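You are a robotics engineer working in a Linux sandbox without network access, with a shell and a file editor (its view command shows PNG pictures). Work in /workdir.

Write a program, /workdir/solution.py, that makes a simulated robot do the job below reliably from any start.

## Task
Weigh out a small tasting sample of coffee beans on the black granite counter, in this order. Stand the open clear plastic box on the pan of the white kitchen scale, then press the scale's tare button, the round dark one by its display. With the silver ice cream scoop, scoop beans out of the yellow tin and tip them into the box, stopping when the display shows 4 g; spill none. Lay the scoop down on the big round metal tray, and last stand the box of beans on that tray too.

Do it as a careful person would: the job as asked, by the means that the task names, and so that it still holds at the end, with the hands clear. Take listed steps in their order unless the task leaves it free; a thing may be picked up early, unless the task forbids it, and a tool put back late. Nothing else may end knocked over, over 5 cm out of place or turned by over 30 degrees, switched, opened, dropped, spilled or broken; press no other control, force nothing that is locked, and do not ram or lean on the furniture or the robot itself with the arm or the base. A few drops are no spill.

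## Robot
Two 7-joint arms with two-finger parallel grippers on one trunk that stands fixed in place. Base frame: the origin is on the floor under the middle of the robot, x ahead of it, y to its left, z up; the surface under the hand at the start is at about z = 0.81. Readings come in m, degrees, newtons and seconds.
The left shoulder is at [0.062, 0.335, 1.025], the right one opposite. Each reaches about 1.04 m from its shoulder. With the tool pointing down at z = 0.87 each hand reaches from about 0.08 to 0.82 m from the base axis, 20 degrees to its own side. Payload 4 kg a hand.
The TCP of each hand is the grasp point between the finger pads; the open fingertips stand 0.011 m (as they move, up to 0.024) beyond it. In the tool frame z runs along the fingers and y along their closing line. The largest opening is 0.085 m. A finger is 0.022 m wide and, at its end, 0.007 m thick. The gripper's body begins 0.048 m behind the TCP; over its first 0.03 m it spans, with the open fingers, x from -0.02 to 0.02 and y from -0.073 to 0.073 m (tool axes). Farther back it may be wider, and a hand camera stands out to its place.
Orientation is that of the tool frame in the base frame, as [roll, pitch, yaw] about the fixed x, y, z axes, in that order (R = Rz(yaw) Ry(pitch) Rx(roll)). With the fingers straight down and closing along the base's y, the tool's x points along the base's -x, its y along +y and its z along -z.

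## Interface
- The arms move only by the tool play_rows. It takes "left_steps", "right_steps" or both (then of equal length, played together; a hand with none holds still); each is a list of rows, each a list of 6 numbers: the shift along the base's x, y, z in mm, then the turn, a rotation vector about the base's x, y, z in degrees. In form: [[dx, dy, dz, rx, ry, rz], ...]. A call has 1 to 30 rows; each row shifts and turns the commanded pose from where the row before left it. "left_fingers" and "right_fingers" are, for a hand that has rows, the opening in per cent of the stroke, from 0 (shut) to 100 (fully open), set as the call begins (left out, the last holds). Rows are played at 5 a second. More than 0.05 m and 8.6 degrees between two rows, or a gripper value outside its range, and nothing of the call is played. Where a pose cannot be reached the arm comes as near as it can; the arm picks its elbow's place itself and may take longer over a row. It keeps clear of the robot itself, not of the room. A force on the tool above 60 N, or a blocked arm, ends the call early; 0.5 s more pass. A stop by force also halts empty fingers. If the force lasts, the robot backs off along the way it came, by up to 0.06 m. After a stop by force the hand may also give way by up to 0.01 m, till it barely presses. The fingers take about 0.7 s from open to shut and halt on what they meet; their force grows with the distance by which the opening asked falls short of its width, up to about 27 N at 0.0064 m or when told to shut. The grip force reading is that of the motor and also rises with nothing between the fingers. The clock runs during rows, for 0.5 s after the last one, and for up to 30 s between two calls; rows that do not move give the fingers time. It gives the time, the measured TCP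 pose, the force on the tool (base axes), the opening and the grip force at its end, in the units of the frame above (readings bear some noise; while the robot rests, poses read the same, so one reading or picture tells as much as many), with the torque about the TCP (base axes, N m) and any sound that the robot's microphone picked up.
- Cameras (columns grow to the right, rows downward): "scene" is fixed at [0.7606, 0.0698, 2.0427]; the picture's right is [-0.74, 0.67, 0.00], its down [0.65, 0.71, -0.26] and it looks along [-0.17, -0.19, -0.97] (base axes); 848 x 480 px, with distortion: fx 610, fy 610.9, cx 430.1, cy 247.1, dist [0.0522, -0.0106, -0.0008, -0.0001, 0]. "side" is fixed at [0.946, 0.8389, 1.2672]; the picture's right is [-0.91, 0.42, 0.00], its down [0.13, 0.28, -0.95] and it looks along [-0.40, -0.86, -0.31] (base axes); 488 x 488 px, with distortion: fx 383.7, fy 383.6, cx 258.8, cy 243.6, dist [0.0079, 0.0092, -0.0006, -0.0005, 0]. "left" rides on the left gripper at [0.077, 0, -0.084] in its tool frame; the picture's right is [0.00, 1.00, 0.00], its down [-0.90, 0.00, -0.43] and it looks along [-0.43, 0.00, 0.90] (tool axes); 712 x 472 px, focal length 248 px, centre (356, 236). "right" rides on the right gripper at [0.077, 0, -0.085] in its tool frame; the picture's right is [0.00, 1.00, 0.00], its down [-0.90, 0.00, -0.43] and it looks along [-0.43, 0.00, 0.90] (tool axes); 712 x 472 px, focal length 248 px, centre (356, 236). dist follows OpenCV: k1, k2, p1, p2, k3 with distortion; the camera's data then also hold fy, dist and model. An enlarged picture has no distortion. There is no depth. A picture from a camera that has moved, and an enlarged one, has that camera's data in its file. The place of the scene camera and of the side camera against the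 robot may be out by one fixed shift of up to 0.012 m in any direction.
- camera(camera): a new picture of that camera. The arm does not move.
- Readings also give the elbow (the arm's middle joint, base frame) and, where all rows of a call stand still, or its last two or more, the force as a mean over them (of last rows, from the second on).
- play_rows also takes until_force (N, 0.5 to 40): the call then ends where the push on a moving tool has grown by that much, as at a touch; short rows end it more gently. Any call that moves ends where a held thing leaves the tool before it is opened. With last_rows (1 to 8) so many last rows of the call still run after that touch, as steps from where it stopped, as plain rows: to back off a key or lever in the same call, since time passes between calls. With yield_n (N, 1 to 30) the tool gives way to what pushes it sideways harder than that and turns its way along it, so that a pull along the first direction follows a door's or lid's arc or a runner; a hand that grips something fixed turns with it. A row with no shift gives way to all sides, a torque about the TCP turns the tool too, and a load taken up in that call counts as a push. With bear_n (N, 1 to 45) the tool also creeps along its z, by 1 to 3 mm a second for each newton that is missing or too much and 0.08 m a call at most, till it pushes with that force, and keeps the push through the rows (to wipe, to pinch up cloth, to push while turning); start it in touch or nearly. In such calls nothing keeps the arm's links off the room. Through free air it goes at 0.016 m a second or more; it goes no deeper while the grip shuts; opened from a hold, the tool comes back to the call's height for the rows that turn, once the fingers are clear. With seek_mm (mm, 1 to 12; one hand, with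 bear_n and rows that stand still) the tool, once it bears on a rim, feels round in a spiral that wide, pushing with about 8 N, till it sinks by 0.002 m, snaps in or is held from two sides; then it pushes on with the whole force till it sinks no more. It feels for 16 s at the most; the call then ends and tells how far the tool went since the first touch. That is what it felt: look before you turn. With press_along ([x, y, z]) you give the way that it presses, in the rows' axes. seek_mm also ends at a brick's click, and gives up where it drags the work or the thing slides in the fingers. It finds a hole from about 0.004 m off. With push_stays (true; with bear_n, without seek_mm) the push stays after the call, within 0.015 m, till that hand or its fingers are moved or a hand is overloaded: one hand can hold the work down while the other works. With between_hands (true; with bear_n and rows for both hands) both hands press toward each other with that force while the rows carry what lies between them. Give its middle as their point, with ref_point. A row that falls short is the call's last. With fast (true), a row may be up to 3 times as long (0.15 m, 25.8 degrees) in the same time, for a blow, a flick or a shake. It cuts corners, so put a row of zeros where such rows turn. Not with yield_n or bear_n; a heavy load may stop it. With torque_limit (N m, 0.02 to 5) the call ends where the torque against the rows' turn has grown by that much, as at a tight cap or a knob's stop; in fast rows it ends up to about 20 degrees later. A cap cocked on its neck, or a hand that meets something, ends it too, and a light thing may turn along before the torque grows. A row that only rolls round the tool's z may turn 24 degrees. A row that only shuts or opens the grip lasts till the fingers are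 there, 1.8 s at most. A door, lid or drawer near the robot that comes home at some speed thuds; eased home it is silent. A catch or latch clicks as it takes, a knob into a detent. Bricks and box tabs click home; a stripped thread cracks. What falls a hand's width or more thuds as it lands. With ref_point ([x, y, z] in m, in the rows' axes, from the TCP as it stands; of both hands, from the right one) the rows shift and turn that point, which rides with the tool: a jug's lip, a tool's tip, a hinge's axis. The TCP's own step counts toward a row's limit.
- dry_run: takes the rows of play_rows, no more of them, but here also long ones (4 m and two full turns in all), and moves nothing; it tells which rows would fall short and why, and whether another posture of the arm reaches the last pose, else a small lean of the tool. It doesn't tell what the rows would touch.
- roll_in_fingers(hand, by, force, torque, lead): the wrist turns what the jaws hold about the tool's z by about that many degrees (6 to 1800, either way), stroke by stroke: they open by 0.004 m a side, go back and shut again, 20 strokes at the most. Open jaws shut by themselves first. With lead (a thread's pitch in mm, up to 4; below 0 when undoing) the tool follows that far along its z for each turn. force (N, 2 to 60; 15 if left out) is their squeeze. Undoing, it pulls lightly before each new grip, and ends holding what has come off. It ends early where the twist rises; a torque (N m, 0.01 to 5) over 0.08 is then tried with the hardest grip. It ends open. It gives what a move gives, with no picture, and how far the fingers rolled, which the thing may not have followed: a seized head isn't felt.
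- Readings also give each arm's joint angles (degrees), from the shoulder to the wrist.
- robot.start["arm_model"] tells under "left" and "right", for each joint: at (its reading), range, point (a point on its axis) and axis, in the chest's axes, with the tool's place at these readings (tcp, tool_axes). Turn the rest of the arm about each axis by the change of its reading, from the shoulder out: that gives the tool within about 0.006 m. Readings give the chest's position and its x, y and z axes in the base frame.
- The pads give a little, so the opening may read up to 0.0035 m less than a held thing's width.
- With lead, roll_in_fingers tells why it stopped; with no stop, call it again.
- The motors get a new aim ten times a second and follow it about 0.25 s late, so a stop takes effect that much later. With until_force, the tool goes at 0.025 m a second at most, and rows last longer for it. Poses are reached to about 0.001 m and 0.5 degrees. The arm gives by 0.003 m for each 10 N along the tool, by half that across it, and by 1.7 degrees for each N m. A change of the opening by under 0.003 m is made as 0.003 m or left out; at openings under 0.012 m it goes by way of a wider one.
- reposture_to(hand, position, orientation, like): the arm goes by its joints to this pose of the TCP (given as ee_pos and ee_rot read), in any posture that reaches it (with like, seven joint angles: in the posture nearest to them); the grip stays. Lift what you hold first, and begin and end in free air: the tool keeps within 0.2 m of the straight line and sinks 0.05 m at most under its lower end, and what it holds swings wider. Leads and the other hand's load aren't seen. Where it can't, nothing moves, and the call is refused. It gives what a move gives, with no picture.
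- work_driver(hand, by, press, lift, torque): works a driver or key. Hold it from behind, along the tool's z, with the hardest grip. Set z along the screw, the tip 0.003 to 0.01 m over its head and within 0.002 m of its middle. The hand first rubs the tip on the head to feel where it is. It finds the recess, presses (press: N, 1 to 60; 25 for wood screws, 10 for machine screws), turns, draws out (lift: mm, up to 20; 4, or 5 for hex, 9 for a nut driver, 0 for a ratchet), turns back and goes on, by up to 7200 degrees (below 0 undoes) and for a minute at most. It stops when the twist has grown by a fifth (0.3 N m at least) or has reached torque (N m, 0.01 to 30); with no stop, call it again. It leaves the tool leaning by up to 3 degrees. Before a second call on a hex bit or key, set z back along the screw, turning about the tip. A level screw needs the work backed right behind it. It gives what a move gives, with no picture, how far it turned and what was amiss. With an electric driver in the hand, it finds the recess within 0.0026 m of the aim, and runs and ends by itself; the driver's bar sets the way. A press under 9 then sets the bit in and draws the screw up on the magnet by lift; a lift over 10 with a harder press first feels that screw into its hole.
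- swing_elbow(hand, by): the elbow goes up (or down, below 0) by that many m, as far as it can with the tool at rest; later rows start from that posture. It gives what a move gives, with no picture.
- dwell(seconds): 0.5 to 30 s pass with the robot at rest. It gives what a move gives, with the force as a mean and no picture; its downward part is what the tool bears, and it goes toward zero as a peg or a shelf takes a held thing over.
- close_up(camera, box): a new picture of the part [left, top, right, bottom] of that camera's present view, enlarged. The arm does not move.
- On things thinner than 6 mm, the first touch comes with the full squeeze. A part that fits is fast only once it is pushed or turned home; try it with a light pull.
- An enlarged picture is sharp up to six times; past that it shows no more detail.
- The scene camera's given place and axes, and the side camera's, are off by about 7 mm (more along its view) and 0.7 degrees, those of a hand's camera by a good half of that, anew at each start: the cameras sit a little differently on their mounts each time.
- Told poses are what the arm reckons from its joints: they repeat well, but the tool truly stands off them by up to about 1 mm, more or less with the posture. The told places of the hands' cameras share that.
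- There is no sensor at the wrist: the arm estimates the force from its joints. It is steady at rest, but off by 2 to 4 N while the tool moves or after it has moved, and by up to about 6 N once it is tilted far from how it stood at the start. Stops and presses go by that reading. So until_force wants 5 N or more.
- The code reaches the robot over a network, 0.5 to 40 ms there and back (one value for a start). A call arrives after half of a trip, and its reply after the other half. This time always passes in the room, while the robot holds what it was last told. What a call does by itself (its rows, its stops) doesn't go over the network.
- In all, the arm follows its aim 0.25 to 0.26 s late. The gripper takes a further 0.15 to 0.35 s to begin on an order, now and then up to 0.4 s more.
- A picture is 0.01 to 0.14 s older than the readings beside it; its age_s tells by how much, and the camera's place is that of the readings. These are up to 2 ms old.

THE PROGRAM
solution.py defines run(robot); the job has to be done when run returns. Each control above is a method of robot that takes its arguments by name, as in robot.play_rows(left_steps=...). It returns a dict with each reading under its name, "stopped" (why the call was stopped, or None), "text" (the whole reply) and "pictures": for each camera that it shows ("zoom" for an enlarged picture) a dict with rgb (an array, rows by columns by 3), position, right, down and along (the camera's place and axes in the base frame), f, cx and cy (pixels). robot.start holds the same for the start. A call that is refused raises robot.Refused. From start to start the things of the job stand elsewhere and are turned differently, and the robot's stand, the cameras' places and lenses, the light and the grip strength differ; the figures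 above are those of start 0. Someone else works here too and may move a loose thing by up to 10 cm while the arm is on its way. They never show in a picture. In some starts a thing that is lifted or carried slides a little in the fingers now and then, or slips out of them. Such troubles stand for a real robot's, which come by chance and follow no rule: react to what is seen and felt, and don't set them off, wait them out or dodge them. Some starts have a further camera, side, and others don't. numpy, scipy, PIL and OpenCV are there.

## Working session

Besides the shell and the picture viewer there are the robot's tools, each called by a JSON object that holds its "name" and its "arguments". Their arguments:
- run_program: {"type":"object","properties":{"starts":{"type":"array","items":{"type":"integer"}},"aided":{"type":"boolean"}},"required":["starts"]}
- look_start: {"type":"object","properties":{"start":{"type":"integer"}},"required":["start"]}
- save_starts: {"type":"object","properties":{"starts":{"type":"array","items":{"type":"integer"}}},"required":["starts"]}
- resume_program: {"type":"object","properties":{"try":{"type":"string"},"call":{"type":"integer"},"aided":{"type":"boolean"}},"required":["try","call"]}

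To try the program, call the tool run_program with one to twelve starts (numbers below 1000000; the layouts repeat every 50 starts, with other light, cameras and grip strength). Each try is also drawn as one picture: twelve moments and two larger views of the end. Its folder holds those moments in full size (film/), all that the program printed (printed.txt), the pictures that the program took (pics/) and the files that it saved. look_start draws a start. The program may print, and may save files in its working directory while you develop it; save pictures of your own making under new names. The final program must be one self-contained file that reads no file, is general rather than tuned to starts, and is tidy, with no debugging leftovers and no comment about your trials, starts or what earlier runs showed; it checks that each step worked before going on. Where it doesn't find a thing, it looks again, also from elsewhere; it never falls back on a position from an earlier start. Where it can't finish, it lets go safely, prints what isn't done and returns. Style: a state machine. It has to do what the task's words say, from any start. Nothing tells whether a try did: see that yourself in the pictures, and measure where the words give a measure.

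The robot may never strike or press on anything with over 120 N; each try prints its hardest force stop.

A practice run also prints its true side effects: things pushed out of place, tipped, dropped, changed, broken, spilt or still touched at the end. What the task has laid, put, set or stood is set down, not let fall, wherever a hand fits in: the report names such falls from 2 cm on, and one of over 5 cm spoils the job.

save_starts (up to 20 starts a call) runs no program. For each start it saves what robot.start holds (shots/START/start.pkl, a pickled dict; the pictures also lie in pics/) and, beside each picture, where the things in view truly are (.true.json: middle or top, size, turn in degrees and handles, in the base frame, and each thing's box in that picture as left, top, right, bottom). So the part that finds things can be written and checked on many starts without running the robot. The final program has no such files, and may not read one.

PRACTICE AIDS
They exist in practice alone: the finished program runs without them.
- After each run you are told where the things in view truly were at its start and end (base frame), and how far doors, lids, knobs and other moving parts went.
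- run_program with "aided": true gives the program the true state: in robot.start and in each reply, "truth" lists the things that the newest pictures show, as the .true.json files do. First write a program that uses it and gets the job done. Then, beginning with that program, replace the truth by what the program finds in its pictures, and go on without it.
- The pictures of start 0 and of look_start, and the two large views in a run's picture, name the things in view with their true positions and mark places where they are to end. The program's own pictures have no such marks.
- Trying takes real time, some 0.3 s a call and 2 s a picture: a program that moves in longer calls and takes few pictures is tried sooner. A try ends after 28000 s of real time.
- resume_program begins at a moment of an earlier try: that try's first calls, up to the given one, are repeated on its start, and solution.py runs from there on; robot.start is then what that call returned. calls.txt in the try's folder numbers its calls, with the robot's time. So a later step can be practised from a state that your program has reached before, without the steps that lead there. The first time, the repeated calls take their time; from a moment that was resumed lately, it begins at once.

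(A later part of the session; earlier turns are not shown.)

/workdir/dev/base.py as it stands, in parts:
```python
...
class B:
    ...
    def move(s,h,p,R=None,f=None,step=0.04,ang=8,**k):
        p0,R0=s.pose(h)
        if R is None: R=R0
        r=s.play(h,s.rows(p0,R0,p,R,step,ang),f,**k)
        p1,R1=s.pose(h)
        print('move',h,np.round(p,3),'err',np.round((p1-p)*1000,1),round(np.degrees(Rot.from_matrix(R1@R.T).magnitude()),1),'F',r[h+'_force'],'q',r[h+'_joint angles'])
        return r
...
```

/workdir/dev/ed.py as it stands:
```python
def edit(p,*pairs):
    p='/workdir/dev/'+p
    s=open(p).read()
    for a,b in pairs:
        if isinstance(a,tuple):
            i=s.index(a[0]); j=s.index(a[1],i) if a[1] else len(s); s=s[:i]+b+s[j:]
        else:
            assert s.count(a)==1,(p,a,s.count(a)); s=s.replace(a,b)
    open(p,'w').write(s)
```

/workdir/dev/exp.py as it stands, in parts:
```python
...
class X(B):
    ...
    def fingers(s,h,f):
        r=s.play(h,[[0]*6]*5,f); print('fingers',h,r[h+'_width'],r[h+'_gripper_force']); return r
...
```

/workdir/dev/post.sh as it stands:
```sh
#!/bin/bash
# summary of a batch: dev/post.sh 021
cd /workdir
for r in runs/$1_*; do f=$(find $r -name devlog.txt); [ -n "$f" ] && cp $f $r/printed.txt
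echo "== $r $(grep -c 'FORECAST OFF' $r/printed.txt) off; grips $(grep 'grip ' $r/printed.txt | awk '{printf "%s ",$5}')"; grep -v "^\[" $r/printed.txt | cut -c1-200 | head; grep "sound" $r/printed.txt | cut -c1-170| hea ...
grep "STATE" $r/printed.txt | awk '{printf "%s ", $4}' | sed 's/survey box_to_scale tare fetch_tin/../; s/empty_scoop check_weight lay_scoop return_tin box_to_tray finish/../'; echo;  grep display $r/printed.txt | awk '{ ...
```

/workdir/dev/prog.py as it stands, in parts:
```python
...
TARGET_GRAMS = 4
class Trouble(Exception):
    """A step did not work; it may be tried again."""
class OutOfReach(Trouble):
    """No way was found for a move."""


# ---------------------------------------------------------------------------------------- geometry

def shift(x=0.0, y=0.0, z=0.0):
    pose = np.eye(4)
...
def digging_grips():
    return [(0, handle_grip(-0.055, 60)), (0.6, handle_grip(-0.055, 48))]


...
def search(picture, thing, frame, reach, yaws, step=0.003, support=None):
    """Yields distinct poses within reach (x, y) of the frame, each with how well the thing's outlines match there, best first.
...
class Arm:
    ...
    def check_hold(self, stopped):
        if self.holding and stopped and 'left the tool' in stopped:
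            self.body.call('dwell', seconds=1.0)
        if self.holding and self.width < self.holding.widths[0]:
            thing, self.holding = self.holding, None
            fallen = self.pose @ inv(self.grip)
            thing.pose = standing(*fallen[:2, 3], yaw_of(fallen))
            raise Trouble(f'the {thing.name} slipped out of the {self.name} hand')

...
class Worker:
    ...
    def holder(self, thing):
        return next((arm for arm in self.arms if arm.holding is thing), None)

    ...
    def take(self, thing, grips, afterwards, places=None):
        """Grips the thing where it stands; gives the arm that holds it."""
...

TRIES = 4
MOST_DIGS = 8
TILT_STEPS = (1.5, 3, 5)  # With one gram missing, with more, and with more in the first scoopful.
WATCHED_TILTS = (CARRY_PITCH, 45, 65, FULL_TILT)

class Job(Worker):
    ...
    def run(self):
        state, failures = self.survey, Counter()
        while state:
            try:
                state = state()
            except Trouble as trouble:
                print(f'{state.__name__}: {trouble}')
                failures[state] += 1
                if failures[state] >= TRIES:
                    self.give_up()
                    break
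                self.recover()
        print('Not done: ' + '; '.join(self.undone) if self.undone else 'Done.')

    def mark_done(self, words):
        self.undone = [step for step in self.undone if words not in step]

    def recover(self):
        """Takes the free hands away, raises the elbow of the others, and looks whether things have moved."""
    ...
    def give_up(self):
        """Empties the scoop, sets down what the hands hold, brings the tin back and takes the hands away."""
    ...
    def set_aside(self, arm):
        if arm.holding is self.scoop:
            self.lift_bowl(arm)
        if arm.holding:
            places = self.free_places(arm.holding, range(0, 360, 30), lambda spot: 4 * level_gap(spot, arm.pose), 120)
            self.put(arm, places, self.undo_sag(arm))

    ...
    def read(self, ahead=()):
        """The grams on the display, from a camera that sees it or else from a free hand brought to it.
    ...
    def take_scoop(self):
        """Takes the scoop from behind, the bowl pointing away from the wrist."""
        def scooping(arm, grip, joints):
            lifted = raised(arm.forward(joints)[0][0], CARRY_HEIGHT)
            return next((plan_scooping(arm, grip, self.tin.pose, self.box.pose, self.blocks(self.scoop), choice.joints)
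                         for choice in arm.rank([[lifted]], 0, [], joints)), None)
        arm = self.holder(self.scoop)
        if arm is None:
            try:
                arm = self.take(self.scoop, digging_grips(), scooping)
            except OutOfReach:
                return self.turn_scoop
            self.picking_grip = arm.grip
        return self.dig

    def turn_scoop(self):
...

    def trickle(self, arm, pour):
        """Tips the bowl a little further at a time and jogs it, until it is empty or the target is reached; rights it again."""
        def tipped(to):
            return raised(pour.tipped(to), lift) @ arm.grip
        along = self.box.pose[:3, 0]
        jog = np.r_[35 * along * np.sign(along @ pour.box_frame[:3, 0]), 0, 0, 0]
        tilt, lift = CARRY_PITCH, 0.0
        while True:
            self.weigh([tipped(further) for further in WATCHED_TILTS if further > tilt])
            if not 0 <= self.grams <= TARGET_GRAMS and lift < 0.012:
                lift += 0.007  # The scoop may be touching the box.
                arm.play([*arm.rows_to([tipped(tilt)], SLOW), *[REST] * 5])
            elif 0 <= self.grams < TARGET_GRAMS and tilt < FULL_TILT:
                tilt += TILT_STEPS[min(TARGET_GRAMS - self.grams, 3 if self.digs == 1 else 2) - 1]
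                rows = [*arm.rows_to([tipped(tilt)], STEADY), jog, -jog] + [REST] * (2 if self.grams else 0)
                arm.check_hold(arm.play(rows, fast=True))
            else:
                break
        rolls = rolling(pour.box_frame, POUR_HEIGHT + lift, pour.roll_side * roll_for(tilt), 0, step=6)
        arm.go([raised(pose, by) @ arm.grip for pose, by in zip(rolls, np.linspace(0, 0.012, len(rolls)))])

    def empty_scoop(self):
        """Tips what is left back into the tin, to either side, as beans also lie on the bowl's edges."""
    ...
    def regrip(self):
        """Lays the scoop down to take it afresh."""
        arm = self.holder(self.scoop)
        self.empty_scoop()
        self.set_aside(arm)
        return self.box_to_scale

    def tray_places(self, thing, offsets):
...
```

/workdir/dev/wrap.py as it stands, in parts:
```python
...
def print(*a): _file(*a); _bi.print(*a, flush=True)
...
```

View /tmp/m.png

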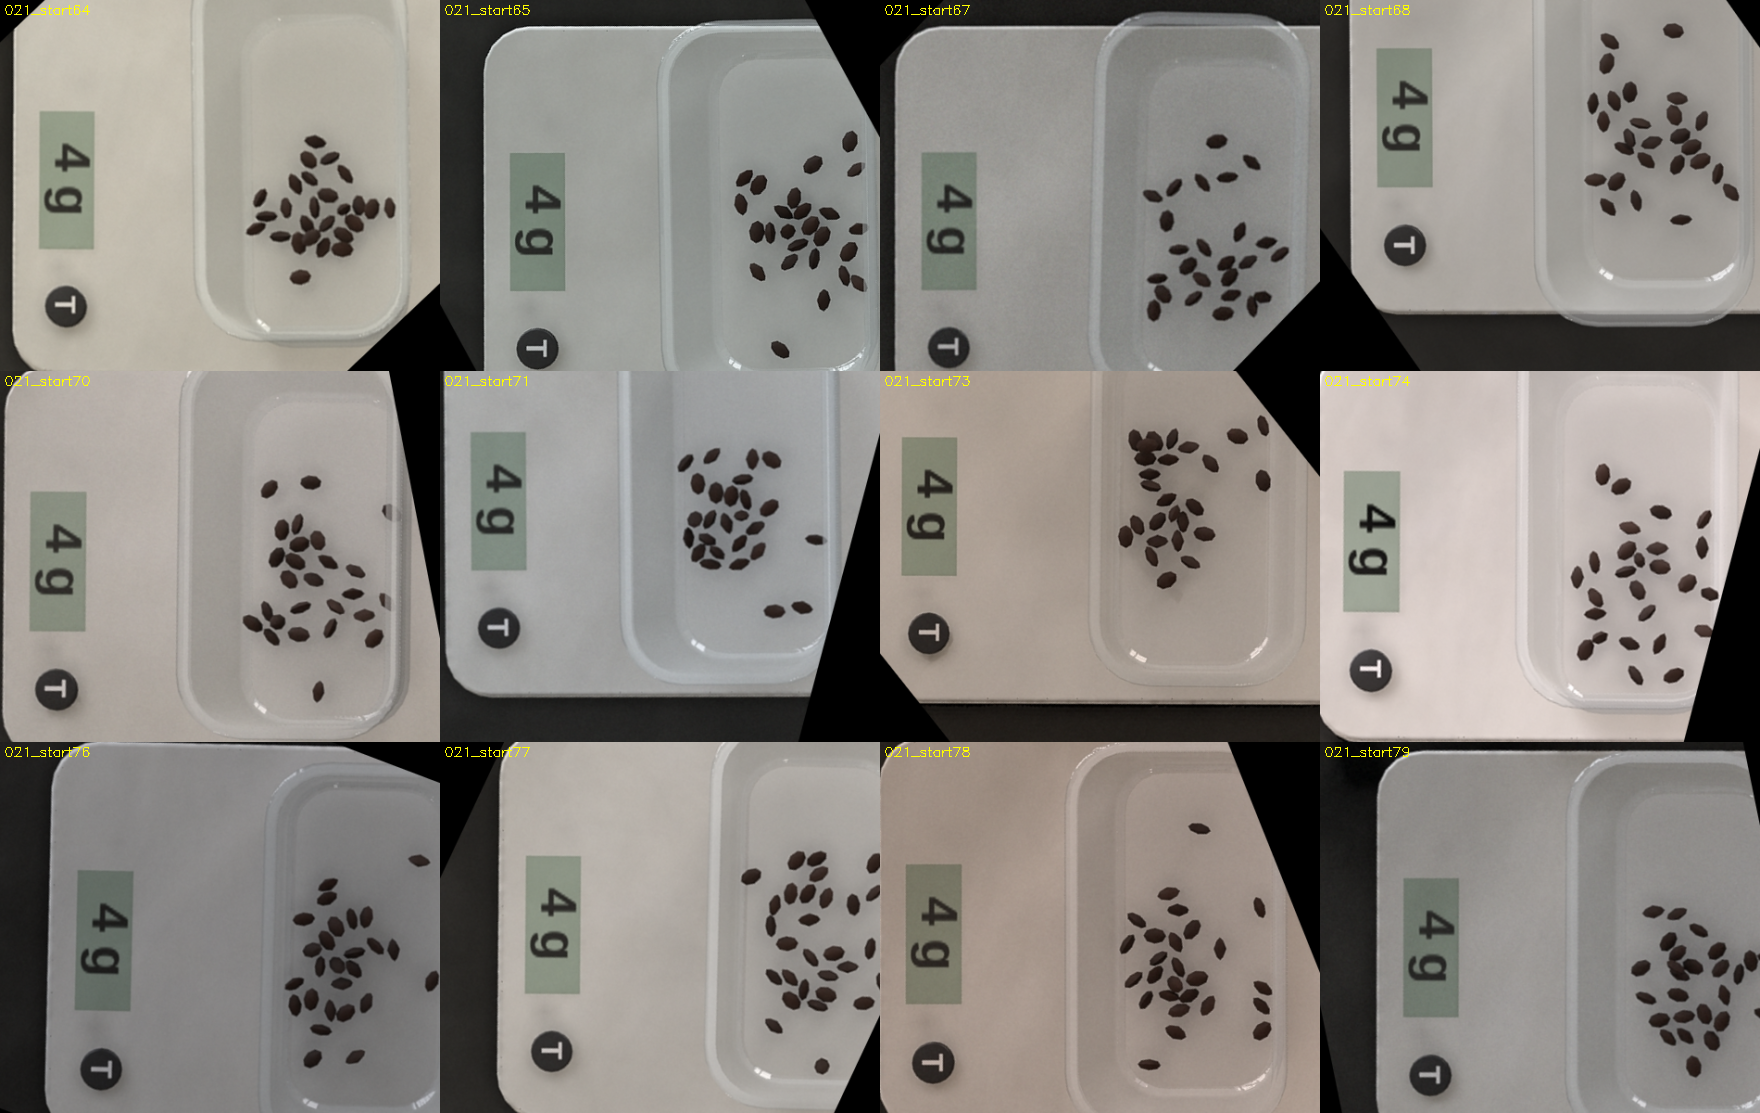

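```bash
cd /workdir; python - <<'E'
s=open('dev/post.sh').read()
s=s.replace('''awk '{printf "%s", $5=="None"?"?":length($5)>1?"("$5")":$5}\'''','''awk '{v=$5; if(v=="None")v="?"; else if(length(v)>1)v="(" v ")"; printf "%s", v}\'''')
open('dev/post.sh','w').write(s)
E
grep -n "slipped" -B7 -A6 runs/021_start65/printed.txt | grep -v "display" | cut -c1-190; grep -n "slipped" -B7 -A6 runs/021_start67/printed.txt | cut -c1-190
```

```text
58-[45 90s]   spot scoop hand (0.400 0.373 101) err [-1.7  0.7] yaw -1.1
59-[46 93s]   feel left short 1.3 [-1.2, -0.3, 1.0]
60-[47 94s]   fingers left 0 w 26.8
61-[47 94s] STATE dig cpu 13.3
62-[48 95s]   go left [411 320 959] off 0.6 mm 0.4 w 26.8 q [  15   35  -24   99   41   92 -156]
63-[49 96s]   stopped stopped in row 4 (left hand): the held thing left the tool; the commanded pose is now the 
64-[50 98s]   go left [ 636  403 1031] off 222.8 mm 156.9 w 0.0 q [  12   28  -28  108   50   82 -144] FORECAST OFF [  49  -24   39   54   15   -9 -207]
65:dig: the scoop slipped out of the left hand
66-[50 98s] STATE recover cpu 13.5
67-[51 103s]   go left [ 280  710 1070] off 0.2 mm 0.1 w 0.0 q [-53  18  11  81  -3  82  33]
68-[52 103s]   spot scale fixed (0.530 0.001 0) err [-0.9  0.8] yaw 0.0
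69-[52 103s]   spot tray fixed (0.808 -0.506 -0) err [-2.6  2.8] yaw 0.0
70-[52 103s]   spot box fixed (0.557 0.003 -90) err [-1.4  0.3] yaw -0.1
71-[52 103s]   spot tin fixed (0.663 0.305 -0) err [-0.3 -0.2] yaw 0.0
--
77-[54 111s]   spot scoop hand (0.418 0.378 95) err [-1.8  0.6] yaw -1.0
78-[55 114s]   feel left short 1.2 [-0.4, 1.4, 1.8]
79-[56 115s]   fingers left 0 w 26.8
80-[56 115s] STATE dig cpu 15.8
81-[57 116s]   go left [423 324 959] off 0.6 mm 0.3 w 26.8 q [  12   35  -29  101   46   92 -155]
82-[58 118s]   stopped stopped in row 4 (left hand): the held thing left the tool; the commanded pose is now the 
83-[59 120s]   go left [ 612  217 1031] off 120.4 mm 26.0 w 0.0 q [   4   32  -36   89   46   85 -130] FORECAST OFF [  6  -8   8  26   6  -3 -33]
84:dig: the scoop slipped out of the left hand
85-[59 120s] STATE recover cpu 16.1
86-[60 124s]   go left [ 280  710 1070] off 0.3 mm 0.2 w 0.0 q [-76  19 -23  80   8  82  23]
87-[61 124s]   spot scale fixed (0.530 0.001 0) err [-0.9  0.8] yaw 0.0
88-[61 124s]   spot tray fixed (0.808 -0.506 -0) err [-2.7  2.9] yaw 0.0
89-[61 124s]   spot box fixed (0.557 0.003 -90) err [-1.4  0.3] yaw -0.1
90-[61 124s]   spot tin fixed (0.663 0.305 -0) err [-0.3 -0.2] yaw 0.0
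--
96-[62 131s]   go left [459 305 884] off 0.6 mm 0.1 w 51.6 q [ -17   27  -28  108   17   48 -102]
97-[63 131s]   spot scoop hand (0.465 0.344 82) err [-2.1  1. ] yaw -1.0
98-[64 134s]   feel left short 0.4 [0.5, 0.0, 1.8]
99-[65 136s]   fingers left 0 w 26.8
100-[66 137s]   go left [459 304 850] off 0.3 mm 0.0 w 27.1 q [ -15   31  -27  111   20   43 -105]
101-[67 138s]   stopped stopped in row 3 (left hand): the held thing left the tool; the commanded pose is now the 
102-[68 140s]   go left [533 381 850] off 72.8 mm 1.3 w 0.0 q [ -18   33  -26  107   20   45 -100] FORECAST OFF [ 5 -5  0 11 -1 -6 -8]
103:turn_scoop: the scoop slipped out of the left hand
104-[68 140s] STATE recover cpu 19.2
105-[69 144s]   go left [ 280  710 1070] off 0.5 mm 0.3 w 0.0 q [-80  20 -29  80  10  82  21]
106-[70 144s]   spot scale fixed (0.530 0.001 0) err [-0.9  0.9] yaw 0.0
107-[70 144s]   spot tray fixed (0.808 -0.506 -0) err [-2.7  2.9] yaw 0.0
108-[70 144s]   spot box fixed (0.557 0.003 -90) err [-1.4  0.3] yaw -0.1
109-[70 144s]   spot tin fixed (0.663 0.305 -0) err [-0.3 -0.2] yaw 0.0
--
214-[181 302s] STATE lay_scoop cpu 31.4
215-[182 302s]   spot tray fixed (0.808 -0.506 -0) err [-2.7  2.9] yaw 0.0
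216-[183 303s]   go left [ 612  396 1032] off 0.0 mm 0.0 w 26.8 q [-60  51 -75  77  19  64  57]
217-[185 311s]   go left [ 540 -330  960] off 1.1 mm 0.2 w 26.8 q [ 16  71 -66  63  22  26  46]
218-[186 314s]   stopped stopped in row 12 (left hand): the held thing left the tool; the commanded pose is now the
219:lay_scoop: the scoop slipped out of the left hand
220-[187 315s] STATE recover cpu 32.2
221-[188 320s]   go left [ 280  710 1070] off 0.4 mm 0.1 w 0.0 q [-70  18 -14  80   4  82  26]
222-[189 320s]   spot scale fixed (0.530 0.001 0) err [-0.9  0.8] yaw 0.0
223-[189 320s]   spot tray fixed (0.808 -0.506 -0) err [-2.7  2.9] yaw 0.0
224-[189 320s]   spot box fixed (0.563 0.003 -90) err [5.6 0.3] yaw -1.1
225-[189 320s]   spot tin fixed (0.665 0.306 -0) err [ 0.  -0.4] yaw 0.0
--
231-[192 326s]   spot scoop hand (0.544 -0.371 -90) err [3.7 0.1] yaw 0.2
232-[193 328s]   go right [ 544 -331  874] off 0.5 mm 0.4 w 50.8 q [  2  34   3  94  -2  53 -88]
233-[194 330s]   feel right short 1.0 [0.1, -0.3, 3.1]
234-[195 331s]   fingers right 0 w 26.8
235-[196 332s]   go right [ 544 -331  868] off 0.9 mm 0.1 w 27.1 q [  2  34   4  94  -3  52 -87]
236-[197 332s]   stopped stopped in row 1 (right hand): the held thing left the tool; the commanded pose is now the
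237-[198 334s]   go right [ 727 -451  868] off 216.8 mm 9.9 w 0.0 q [  2  34   4  94  -3  52 -87] FORECAST OFF [ 10 -26  -3  54   3 -28   0]
238:lay_scoop: the scoop slipped out of the right hand
239-[198 334s] STATE recover cpu 34.5
240-[199 338s]   go right [ 280 -710 1070] off 0.4 mm 0.1 w 0.0 q [-53  18  11  81  -3  82  33]
241-[200 338s]   spot scale fixed (0.530 0.001 0) err [-0.9  0.9] yaw 0.0
242-[200 338s]   spot tray fixed (0.808 -0.506 -0) err [-2.7  2.9] yaw 0.0
243-[200 338s]   spot box fixed (0.563 0.003 -90) err [5.6 0.3] yaw -1.1
244-[200 338s]   spot tin fixed (0.665 0.306 -0) err [ 0.  -0.4] yaw 0.0
57-[45 85s]   spot scoop hand (0.453 0.511 -91) err [-0.1  2.6] yaw 0.5
58-[46 86s]   go left [453 566 875] off 0.6 mm 0.2 w 51.2 q [-45  56  10  68 -34  98 152]
59-[47 88s]   feel left short 0.7 [0.2, -0.8, 2.3]
60-[48 89s]   fingers left 0 w 26.8
61-[48 89s] STATE dig cpu 10.8
62-[49 90s]   stopped stopped in row 4 (left hand): the held thing left the tool; the commanded pose is now the 
63-[50 92s]   go left [454 566 960] off 21.6 mm 0.0 w 0.0 q [-45  52  10  65 -34 105 148]
64:dig: the scoop slipped out of the left hand
65-[50 92s] STATE recover cpu 10.9
66-[51 95s]   go left [ 280  710 1070] off 0.3 mm 0.1 w 0.0 q [-30  21  44  82 -14  84  44]
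67-[52 95s]   spot scale fixed (0.570 -0.044 0) err [-0.   1.4] yaw 0.2
68-[52 95s]   spot tray fixed (0.777 -0.503 0) err [0.5 4.8] yaw 0.0
69-[52 95s]   spot box fixed (0.606 -0.042 90) err [5.4 4.3] yaw 1.2
70-[52 95s]   spot tin fixed (0.470 0.189 -0) err [0.2 0. ] yaw 0.0
```

```bash
cd /workdir/dev; python - <<'E'
from ed import edit
edit('src/10_head.py', ('''    """No way was found for a move."""
''','''    """No way was found for a move."""


class Slip(Trouble):
    """A held thing has left the fingers."""
'''))
edit('src/40_arm.py', ("raise Trouble(f'the {thing.name} slipped","raise Slip(f'the {thing.name} slipped"))
edit('src/70_job.py',
 ('TRIES = 4\nMOST_DIGS = 8\n','MOST_FAILURES, MOST_VISITS = 4, 24  # For each state; a slip is no failure.\nMOST_DIGS = 8\n'),
 ('TILT_STEPS = (1.5, 3, 5)  # With one gram missing, with more, and with more in the first scoopful.\n',
  'TILT_STEPS = (1, 2.5, 5)  # With one gram missing, with more, and with more in the first scoopful.\nSLIDING_TILT = 50  # Below it only single beans fall.\n'),
 (('        state, failures = self.survey, Counter()','    def mark_done'),'''        state, visits, failures = self.survey, Counter(), Counter()
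        while state and visits[state] < MOST_VISITS and failures[state] < MOST_FAILURES:
            visits[state] += 1
            try:
                state = state()
            except Trouble as trouble:
                print(f'{state.__name__}: {trouble}')
                if not isinstance(trouble, Slip):
                    failures[state] += 1
                self.recover()
        if state:
            self.give_up()
        print('Not done: ' + '; '.join(self.undone) if self.undone else 'Done.')

'''),
 ('''                tilt += TILT_STEPS[min(TARGET_GRAMS - self.grams, 3 if self.digs == 1 else 2) - 1]
''','''                tilt += self.tilt_step(tilt)
'''),
 ('''    def trickle(self''','''    def tilt_step(self, tilt):
        fine, medium, coarse = TILT_STEPS
        missing = TARGET_GRAMS - self.grams
        if missing > 2 and self.digs == 1:
            return coarse
        return medium if missing > 1 or tilt < SLIDING_TILT else fine

    def trickle(self'''),
 ('''        arm = self.holder(self.scoop)
        self.empty_scoop()
        self.set_aside(arm)
''','''        self.empty_scoop()
        for arm in self.arms:
            self.set_aside(arm)
'''),
 ('''        arm = self.holder(self.scoop)
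        if arm is None:
            try:
                arm = self.take(self.scoop, digging_grips(), scooping)
            except OutOfReach:
                return self.turn_scoop
            self.picking_grip = arm.grip
        return self.dig
''','''        if self.holder(self.scoop):
            return self.regrip
        try:
            self.picking_grip = self.take(self.scoop, digging_grips(), scooping).grip
        except OutOfReach:
            return self.turn_scoop
        return self.dig
'''))
E
cd ..; python dev/build.py; python -m pyflakes dev/prog.py 2>&1 | head; awk 'length>120' dev/prog.py | wc -l; awk 'length>130' dev/prog.py | wc -l;  awk 'length>120 {print FILENAME":"FNR": "length}' dev/src/*.py | sed 's/dev.src.//' | tr '\n' ' '; cat dev/build.py; python -m black --version; python -m pycodestyle --version
```

```text
python3.13: No module named pyflakes
53
9
20_things.py:41: 130 20_things.py:52: 123 20_things.py:90: 122 20_things.py:104: 122 20_things.py:106: 137 20_things.py:120: 133 30_sight.py:37: 125 30_sight.py:75: 125 30_sight.py:83: 121 30_sight.py:94: 127 30_sight.py:118: 121 30_sight.py:159: 121 30_sight.py:160: 122 30_sight.py:161: 123 30_sight.py:200: 132 30_sight.py:221: 127 30_sight.py:237: 136 30_sight.py:248: 124 30_sight.py:249: 132 30_sight.py:263: 122 30_sight.py:321: 122 40_arm.py:73: 124 40_arm.py:76: 125 40_arm.py:86: 124 40_arm.py:102: 121 40_arm.py:160: 129 40_arm.py:197: 122 50_scooping.py:40: 124 50_scooping.py:50: 123 50_scooping.py:56: 130 50_scooping.py:57: 128 50_scooping.py:63: 127 50_scooping.py:89: 121 60_worker.py:32: 125 60_worker.py:55: 130 60_worker.py:129: 131 60_worker.py:149: 130 60_worker.py:247: 124 60_worker.py:255: 123 60_worker.py:259: 129 70_job.py:58: 126 70_job.py:158: 130 70_job.py:193: 129 70_job.py:220: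 123 70_job.py:222: 132 70_job.py:328: 128 70_job.py:374: 122 70_job.py:398: 124 70_job.py:402: 129 70_job.py:403: 123 70_job.py:418: 123 70_job.py:445: 139 70_job.py:446: 140 import glob,sys
def build():
    return '\n'.join(open(f).read().rstrip('\n').lstrip('\n')+'\n\n' for f in sorted(glob.glob('/workdir/dev/src/*.py'))).rstrip('\n')+'\n'
if __name__=='__main__':
    open(sys.argv[1] if len(sys.argv)>1 else '/workdir/dev/prog.py','w').write(build())
python3.13: No module named black
python3.13: No module named pycodestyle
```

```bash
cd /workdir/dev; cp prog.py /tmp/before.py; cat > /tmp/wrapl.py <<'E'
import glob,re
# break each long line at the last fitting comma / keyword inside brackets, aligned under the open bracket
def breaks(line, stack0):
    out=[]; stack=list(stack0); q=None
    for i,c in enumerate(line):
        if q:
            if c==q: q=None
            continue
        if c in '\'"': q=c
        elif c=='#': break
        elif c in '([{': stack.append(i+1)
        elif c in ')]}': stack.pop()
        elif c==' ' and stack:
            if re.match(r' (for|if) ',line[i:]): out.append((len(stack)-0.6,i,stack[-1]))
            elif line[i-1]==',' and not re.search(r'for [\w(), ]*$',line[:i]) : out.append((len(stack),i,stack[-1]))
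            elif re.match(r' (\+|and|or|&) ',line[i:]): out.append((len(stack)+0.3,i,stack[-1]))
    return out,stack
for f in sorted(glob.glob('src/*.py')):
    L=open(f).read().split('\n'); R=[]; stack=[]; doc=False
    for l in L:
        if l.count('"""')==1: doc=not doc; isdoc=True
        else: isdoc=doc or '"""' in l
        if isdoc:
            if len(l)>120: print('DOC',f,l)
            R.append(l); continue
        b,st=breaks(l,stack)
        if len(l)>120:
            ok=[(d,-i,col) for d,i,col in b if i<=120 and col+len(l)-i-1<=120 and i>45]
            if ok:
                d,i,col=min(ok); i=-i
                a,c=l[:i],' '*col+l[i+1:]
                print(a+'\n'+c)
                R.append(a); _,stack=breaks(a,stack); R.append(c); _,stack=breaks(c,stack); continue
            print('HAND',f,'\n'+l)
        R.append(l); stack=st
    open(f,'w').write('\n'.join(R))
E
python /tmp/wrapl.py
```

```text
    return Outline(points if block.pose is None else apply(block.pose, points), np.c_[normals, 0 * normals[:, 0]],
                   channel, ridge)
DOC src/20_things.py     """The outline of the bowl and the neck, and the near rim, as the camera of the hand that holds the scoop sees them."""
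        Thing('tin', TIN, 0, [top_edge(tin_rim, 'bright', True), top_edge(tin_rim, 'yellow', True)], (0.0006, 0.018),
              35),
    long_wall, short_wall = shift(0, 0.042, 0.053) @ turn('x', -7), turn('z', 90) @ shift(0, 0.078, 0.053) @ turn('x',
                                                                                                                  -7)
            for (cost, wall), half, flip, lean in product([(0, long_wall), (1.5, short_wall)], (0, 180), (0, 180),
                                                          (-20, 0, 20, 35, 48))]
    return [(abs(lean) / 100 + flip / 180, handle_grip(-0.04, lean, flip))
            for flip, lean in product((0, 180), (-25, 0, 25, 45, 60))]
        self.told_pose[:3, :3] = Rotation.from_matrix(np.transpose([data['right'], data['down'],
                                                                    data['along']])).as_matrix()
DOC src/30_sight.py         """The frame's plane, rows along its x and columns along its y, and the cells in view and not on the block's edge."""
            shown &= np.abs(block.side_distance(eye
                                                + (grid(1) - eye) * (eye[2] - top) / (eye[2] - frame[2, 3]))) > 0.007
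DOC src/30_sight.py     """Yields distinct poses within reach (x, y) of the frame, each with how well the thing's outlines match there, best first.
            np.add.at(pattern, (rows, columns),
                      weight * np.c_[doubled(inward) if faint else inward, np.ones(len(rows))])
        strength = -gaussian_filter1d(profile, 2, order=1 + outline.ridge, mode='nearest') * (10
                                                                                              if outline.ridge else 5)
        peaks = (strength > np.roll(strength, 1, 1)) & (strength >= np.roll(strength, -1,
                                                                            1)) & (np.abs(offsets) <= reach)
        best = (peaks * np.sqrt(strength.clip(0)) * (1 - 0.5 * (offsets / reach) ** 2)).argmax(1).clip(1,
                                                                                                       len(offsets) - 2)
    for guess, match in search(picture, thing, near, reach, np.arange(0, thing.period or 1, 6),
                               0.003 + 0.001 * (max(reach) > 0.2)):
    spots = np.stack(np.meshgrid(np.arange(0.3, 1.1, 0.005), np.arange(-1, 1, 0.005), [COUNTER + MUG.height / 2]),
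                     -1)[:, :, 0]
    return picture.shows(spots).all() and (picture.colours(spots).max(-1) > 1.6 * np.median(picture.colours(middle))
                                           + 15).mean() < 0.02
        cells = 9 * cv2.resize(np.float32(ink[:, columns[0]:columns[-1] + 1]), (6, 9),
                               interpolation=cv2.INTER_AREA).ravel()
        misfit, letter = min((np.abs(cells - [*map(int, rows.replace(' ', ''))]).mean(), letter)
                             for letter, rows in GLYPHS.items())
                   for (left, top, width, height, area), label in sorted(zip(boxes[1:].tolist(), count(1)))
                   if area > 120)
        leeway = np.concatenate([[0.05, 0.05, 5]]
                                + [mount * (1 if camera in self.mounts else 2) for camera in sightings])
        for angle, point, axis, cross in zip((joints - self.rest).T[..., None, None], self.points, self.axes,
                                             self.crosses):
            moved[:, :3, :3] = moved[:, :3, :3] @ (np.eye(3) + np.sin(angle) * cross
                                                   + (1 - np.cos(angle)) * (cross @ cross))
        change = (effect @ np.linalg.solve(np.swapaxes(effect, 1, 2) @ effect + 4e-4 * np.eye(6),
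                                           error[..., None]))[..., 0]
        links = [(self.shoulder + 2 * elbow) / 3, elbow] + [elbow + part * (wrist - elbow)
                                                            for part in (0.25, 0.5, 0.75)]
        return [Choice(costs[index], index, postures[index, -1:]) for index in np.argsort(costs)
                if slack[index] >= ENOUGH_SLACK]
            parts = (1 - np.cos(np.linspace(0, np.pi, int(rows * 1.6) + 3))) / 2 if eased else np.linspace(0, 1,
                                                                                                           rows + 1)
    return [bowl_at(frame, height, pitch, roll)
            for roll in np.linspace(first, last, int(abs(last - first) / step) + 2)[1:]]
    return [lip_at(frame, *key) for key in ((0.008, depth, 68), (0.016, depth, 62), (0.024, depth, 56),
                                            (0.032, depth, 52),
    return ([bowl_at(frame, MOUTH_HEIGHT - 0.004, 42), bowl_at(frame, MOUTH_HEIGHT, 28)]
            + rolling(frame, MOUTH_HEIGHT, 0, 22, 28)
            + rolling(frame, MOUTH_HEIGHT, 22, -22, 28)
            + [bowl_at(frame, MOUTH_HEIGHT, 32, -10), bowl_at(frame, MOUTH_HEIGHT)])
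    return ([bowl_at(frame @ turn('z', by * part), MOUTH_HEIGHT, CARRY_PITCH + (pitch - CARRY_PITCH) * part)
             for part in parts]
                        bowl_at(frame, MOUTH_HEIGHT, 28, -22), bowl_at(frame, CARRY_HEIGHT)]) @ grip
              for frame in frames]
        return [thing for thing in self.things
                if thing.pose is not None and thing not in ignored and not self.holder(thing)]
        supports = [support for support in (self.scale, self.tray)
                    if anywhere or support.block.side_distance(thing.place) < 0.05]
DOC src/60_worker.py         """Brings a hand over the thing, anew if that has moved.  plan() gives the arm and its tool's pose in the thing's frame."""
            _, share, marks = fit(picture, self.scale.outlines, guess, [0.01, 0.01, 0.015, 1, 1, 2],
                                  (0.015, 0.008, 0.003, 0.002))
        arm = self.holder(thing) or self.take(thing, grips, putting,
                                              np.reshape([place for _, place in places], (-1, 4, 4)))
        places, spots = [], [standing(x, y) for x, y in product(np.arange(0.4, 0.85, 0.035),
                                                                np.arange(-0.7, 0.71, 0.035))]
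                           if all(block.side_distance(apply(pose, outline)).min() > 0.015 + block.height / 2
                                  for block in others)
        steps = [self.empty_scoop] + [lambda arm=arm: self.set_aside(arm)
                                      for arm in self.arms] + [self.return_tin, self.park]
                   arm.rank([arm.way_to(raised(self.scale.pose @ pose, HOVER)) + [self.scale.pose @ pose]
                             for _, pose in presses],
            spots = [(cost, spot) for cost, spot in self.free_places(self.tin, [0], cost_of, 5)
                     if self.scooping_from_home(spot)]
            return 6 * max(abs(norm(spot[:2, 3] - arm.shoulder[:2]) - 0.6) - 0.1, 0) + 3 * level_gap(spot,
                                                                                                     self.scoop.pose)
        choices = arm.rank([arm.way_to(pose @ grip, arm.home_joints) for _, pose in places],
                           np.array([cost for cost, _ in places]),
DOC src/70_job.py         """Tips the bowl a little further at a time and jogs it, until it is empty or the target is reached; rights it again."""
DOC src/70_job.py         """Rolls the bowl over in the tin's mouth as far as the wrist allows, shakes it and comes back; gives the roll."""
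DOC src/70_job.py         """Poses at these offsets (x, y) from the tray's middle, turned every way, where the thing has room on its floor."""
        return [pose for pose in poses if norm((apply(pose, outline) - self.tray.place)[:, :2],
                                               axis=1).max() < TRAY_FLOOR_RADIUS
                and all(block.side_distance(apply(pose, outline)).min() > 0.02
                        for block in self.blocks(thing, self.tray))]
                  self.tray_places(self.scoop,
                                   list(product((0, -0.03, -0.055), (-0.09, -0.06, -0.03, 0.03, 0.06, 0.09))))]
            offsets = [offset for offset in product((-0.06, -0.03, 0, 0.03, 0.06), (-0.07, -0.035, 0, 0.035, 0.07))
                       if norm(offset) < 0.08]
            self.bring(self.box, box_grips(), [(8 * level_gap(pose, self.tray.pose), pose)
                                               for pose in self.tray_places(self.box, offsets)])
```

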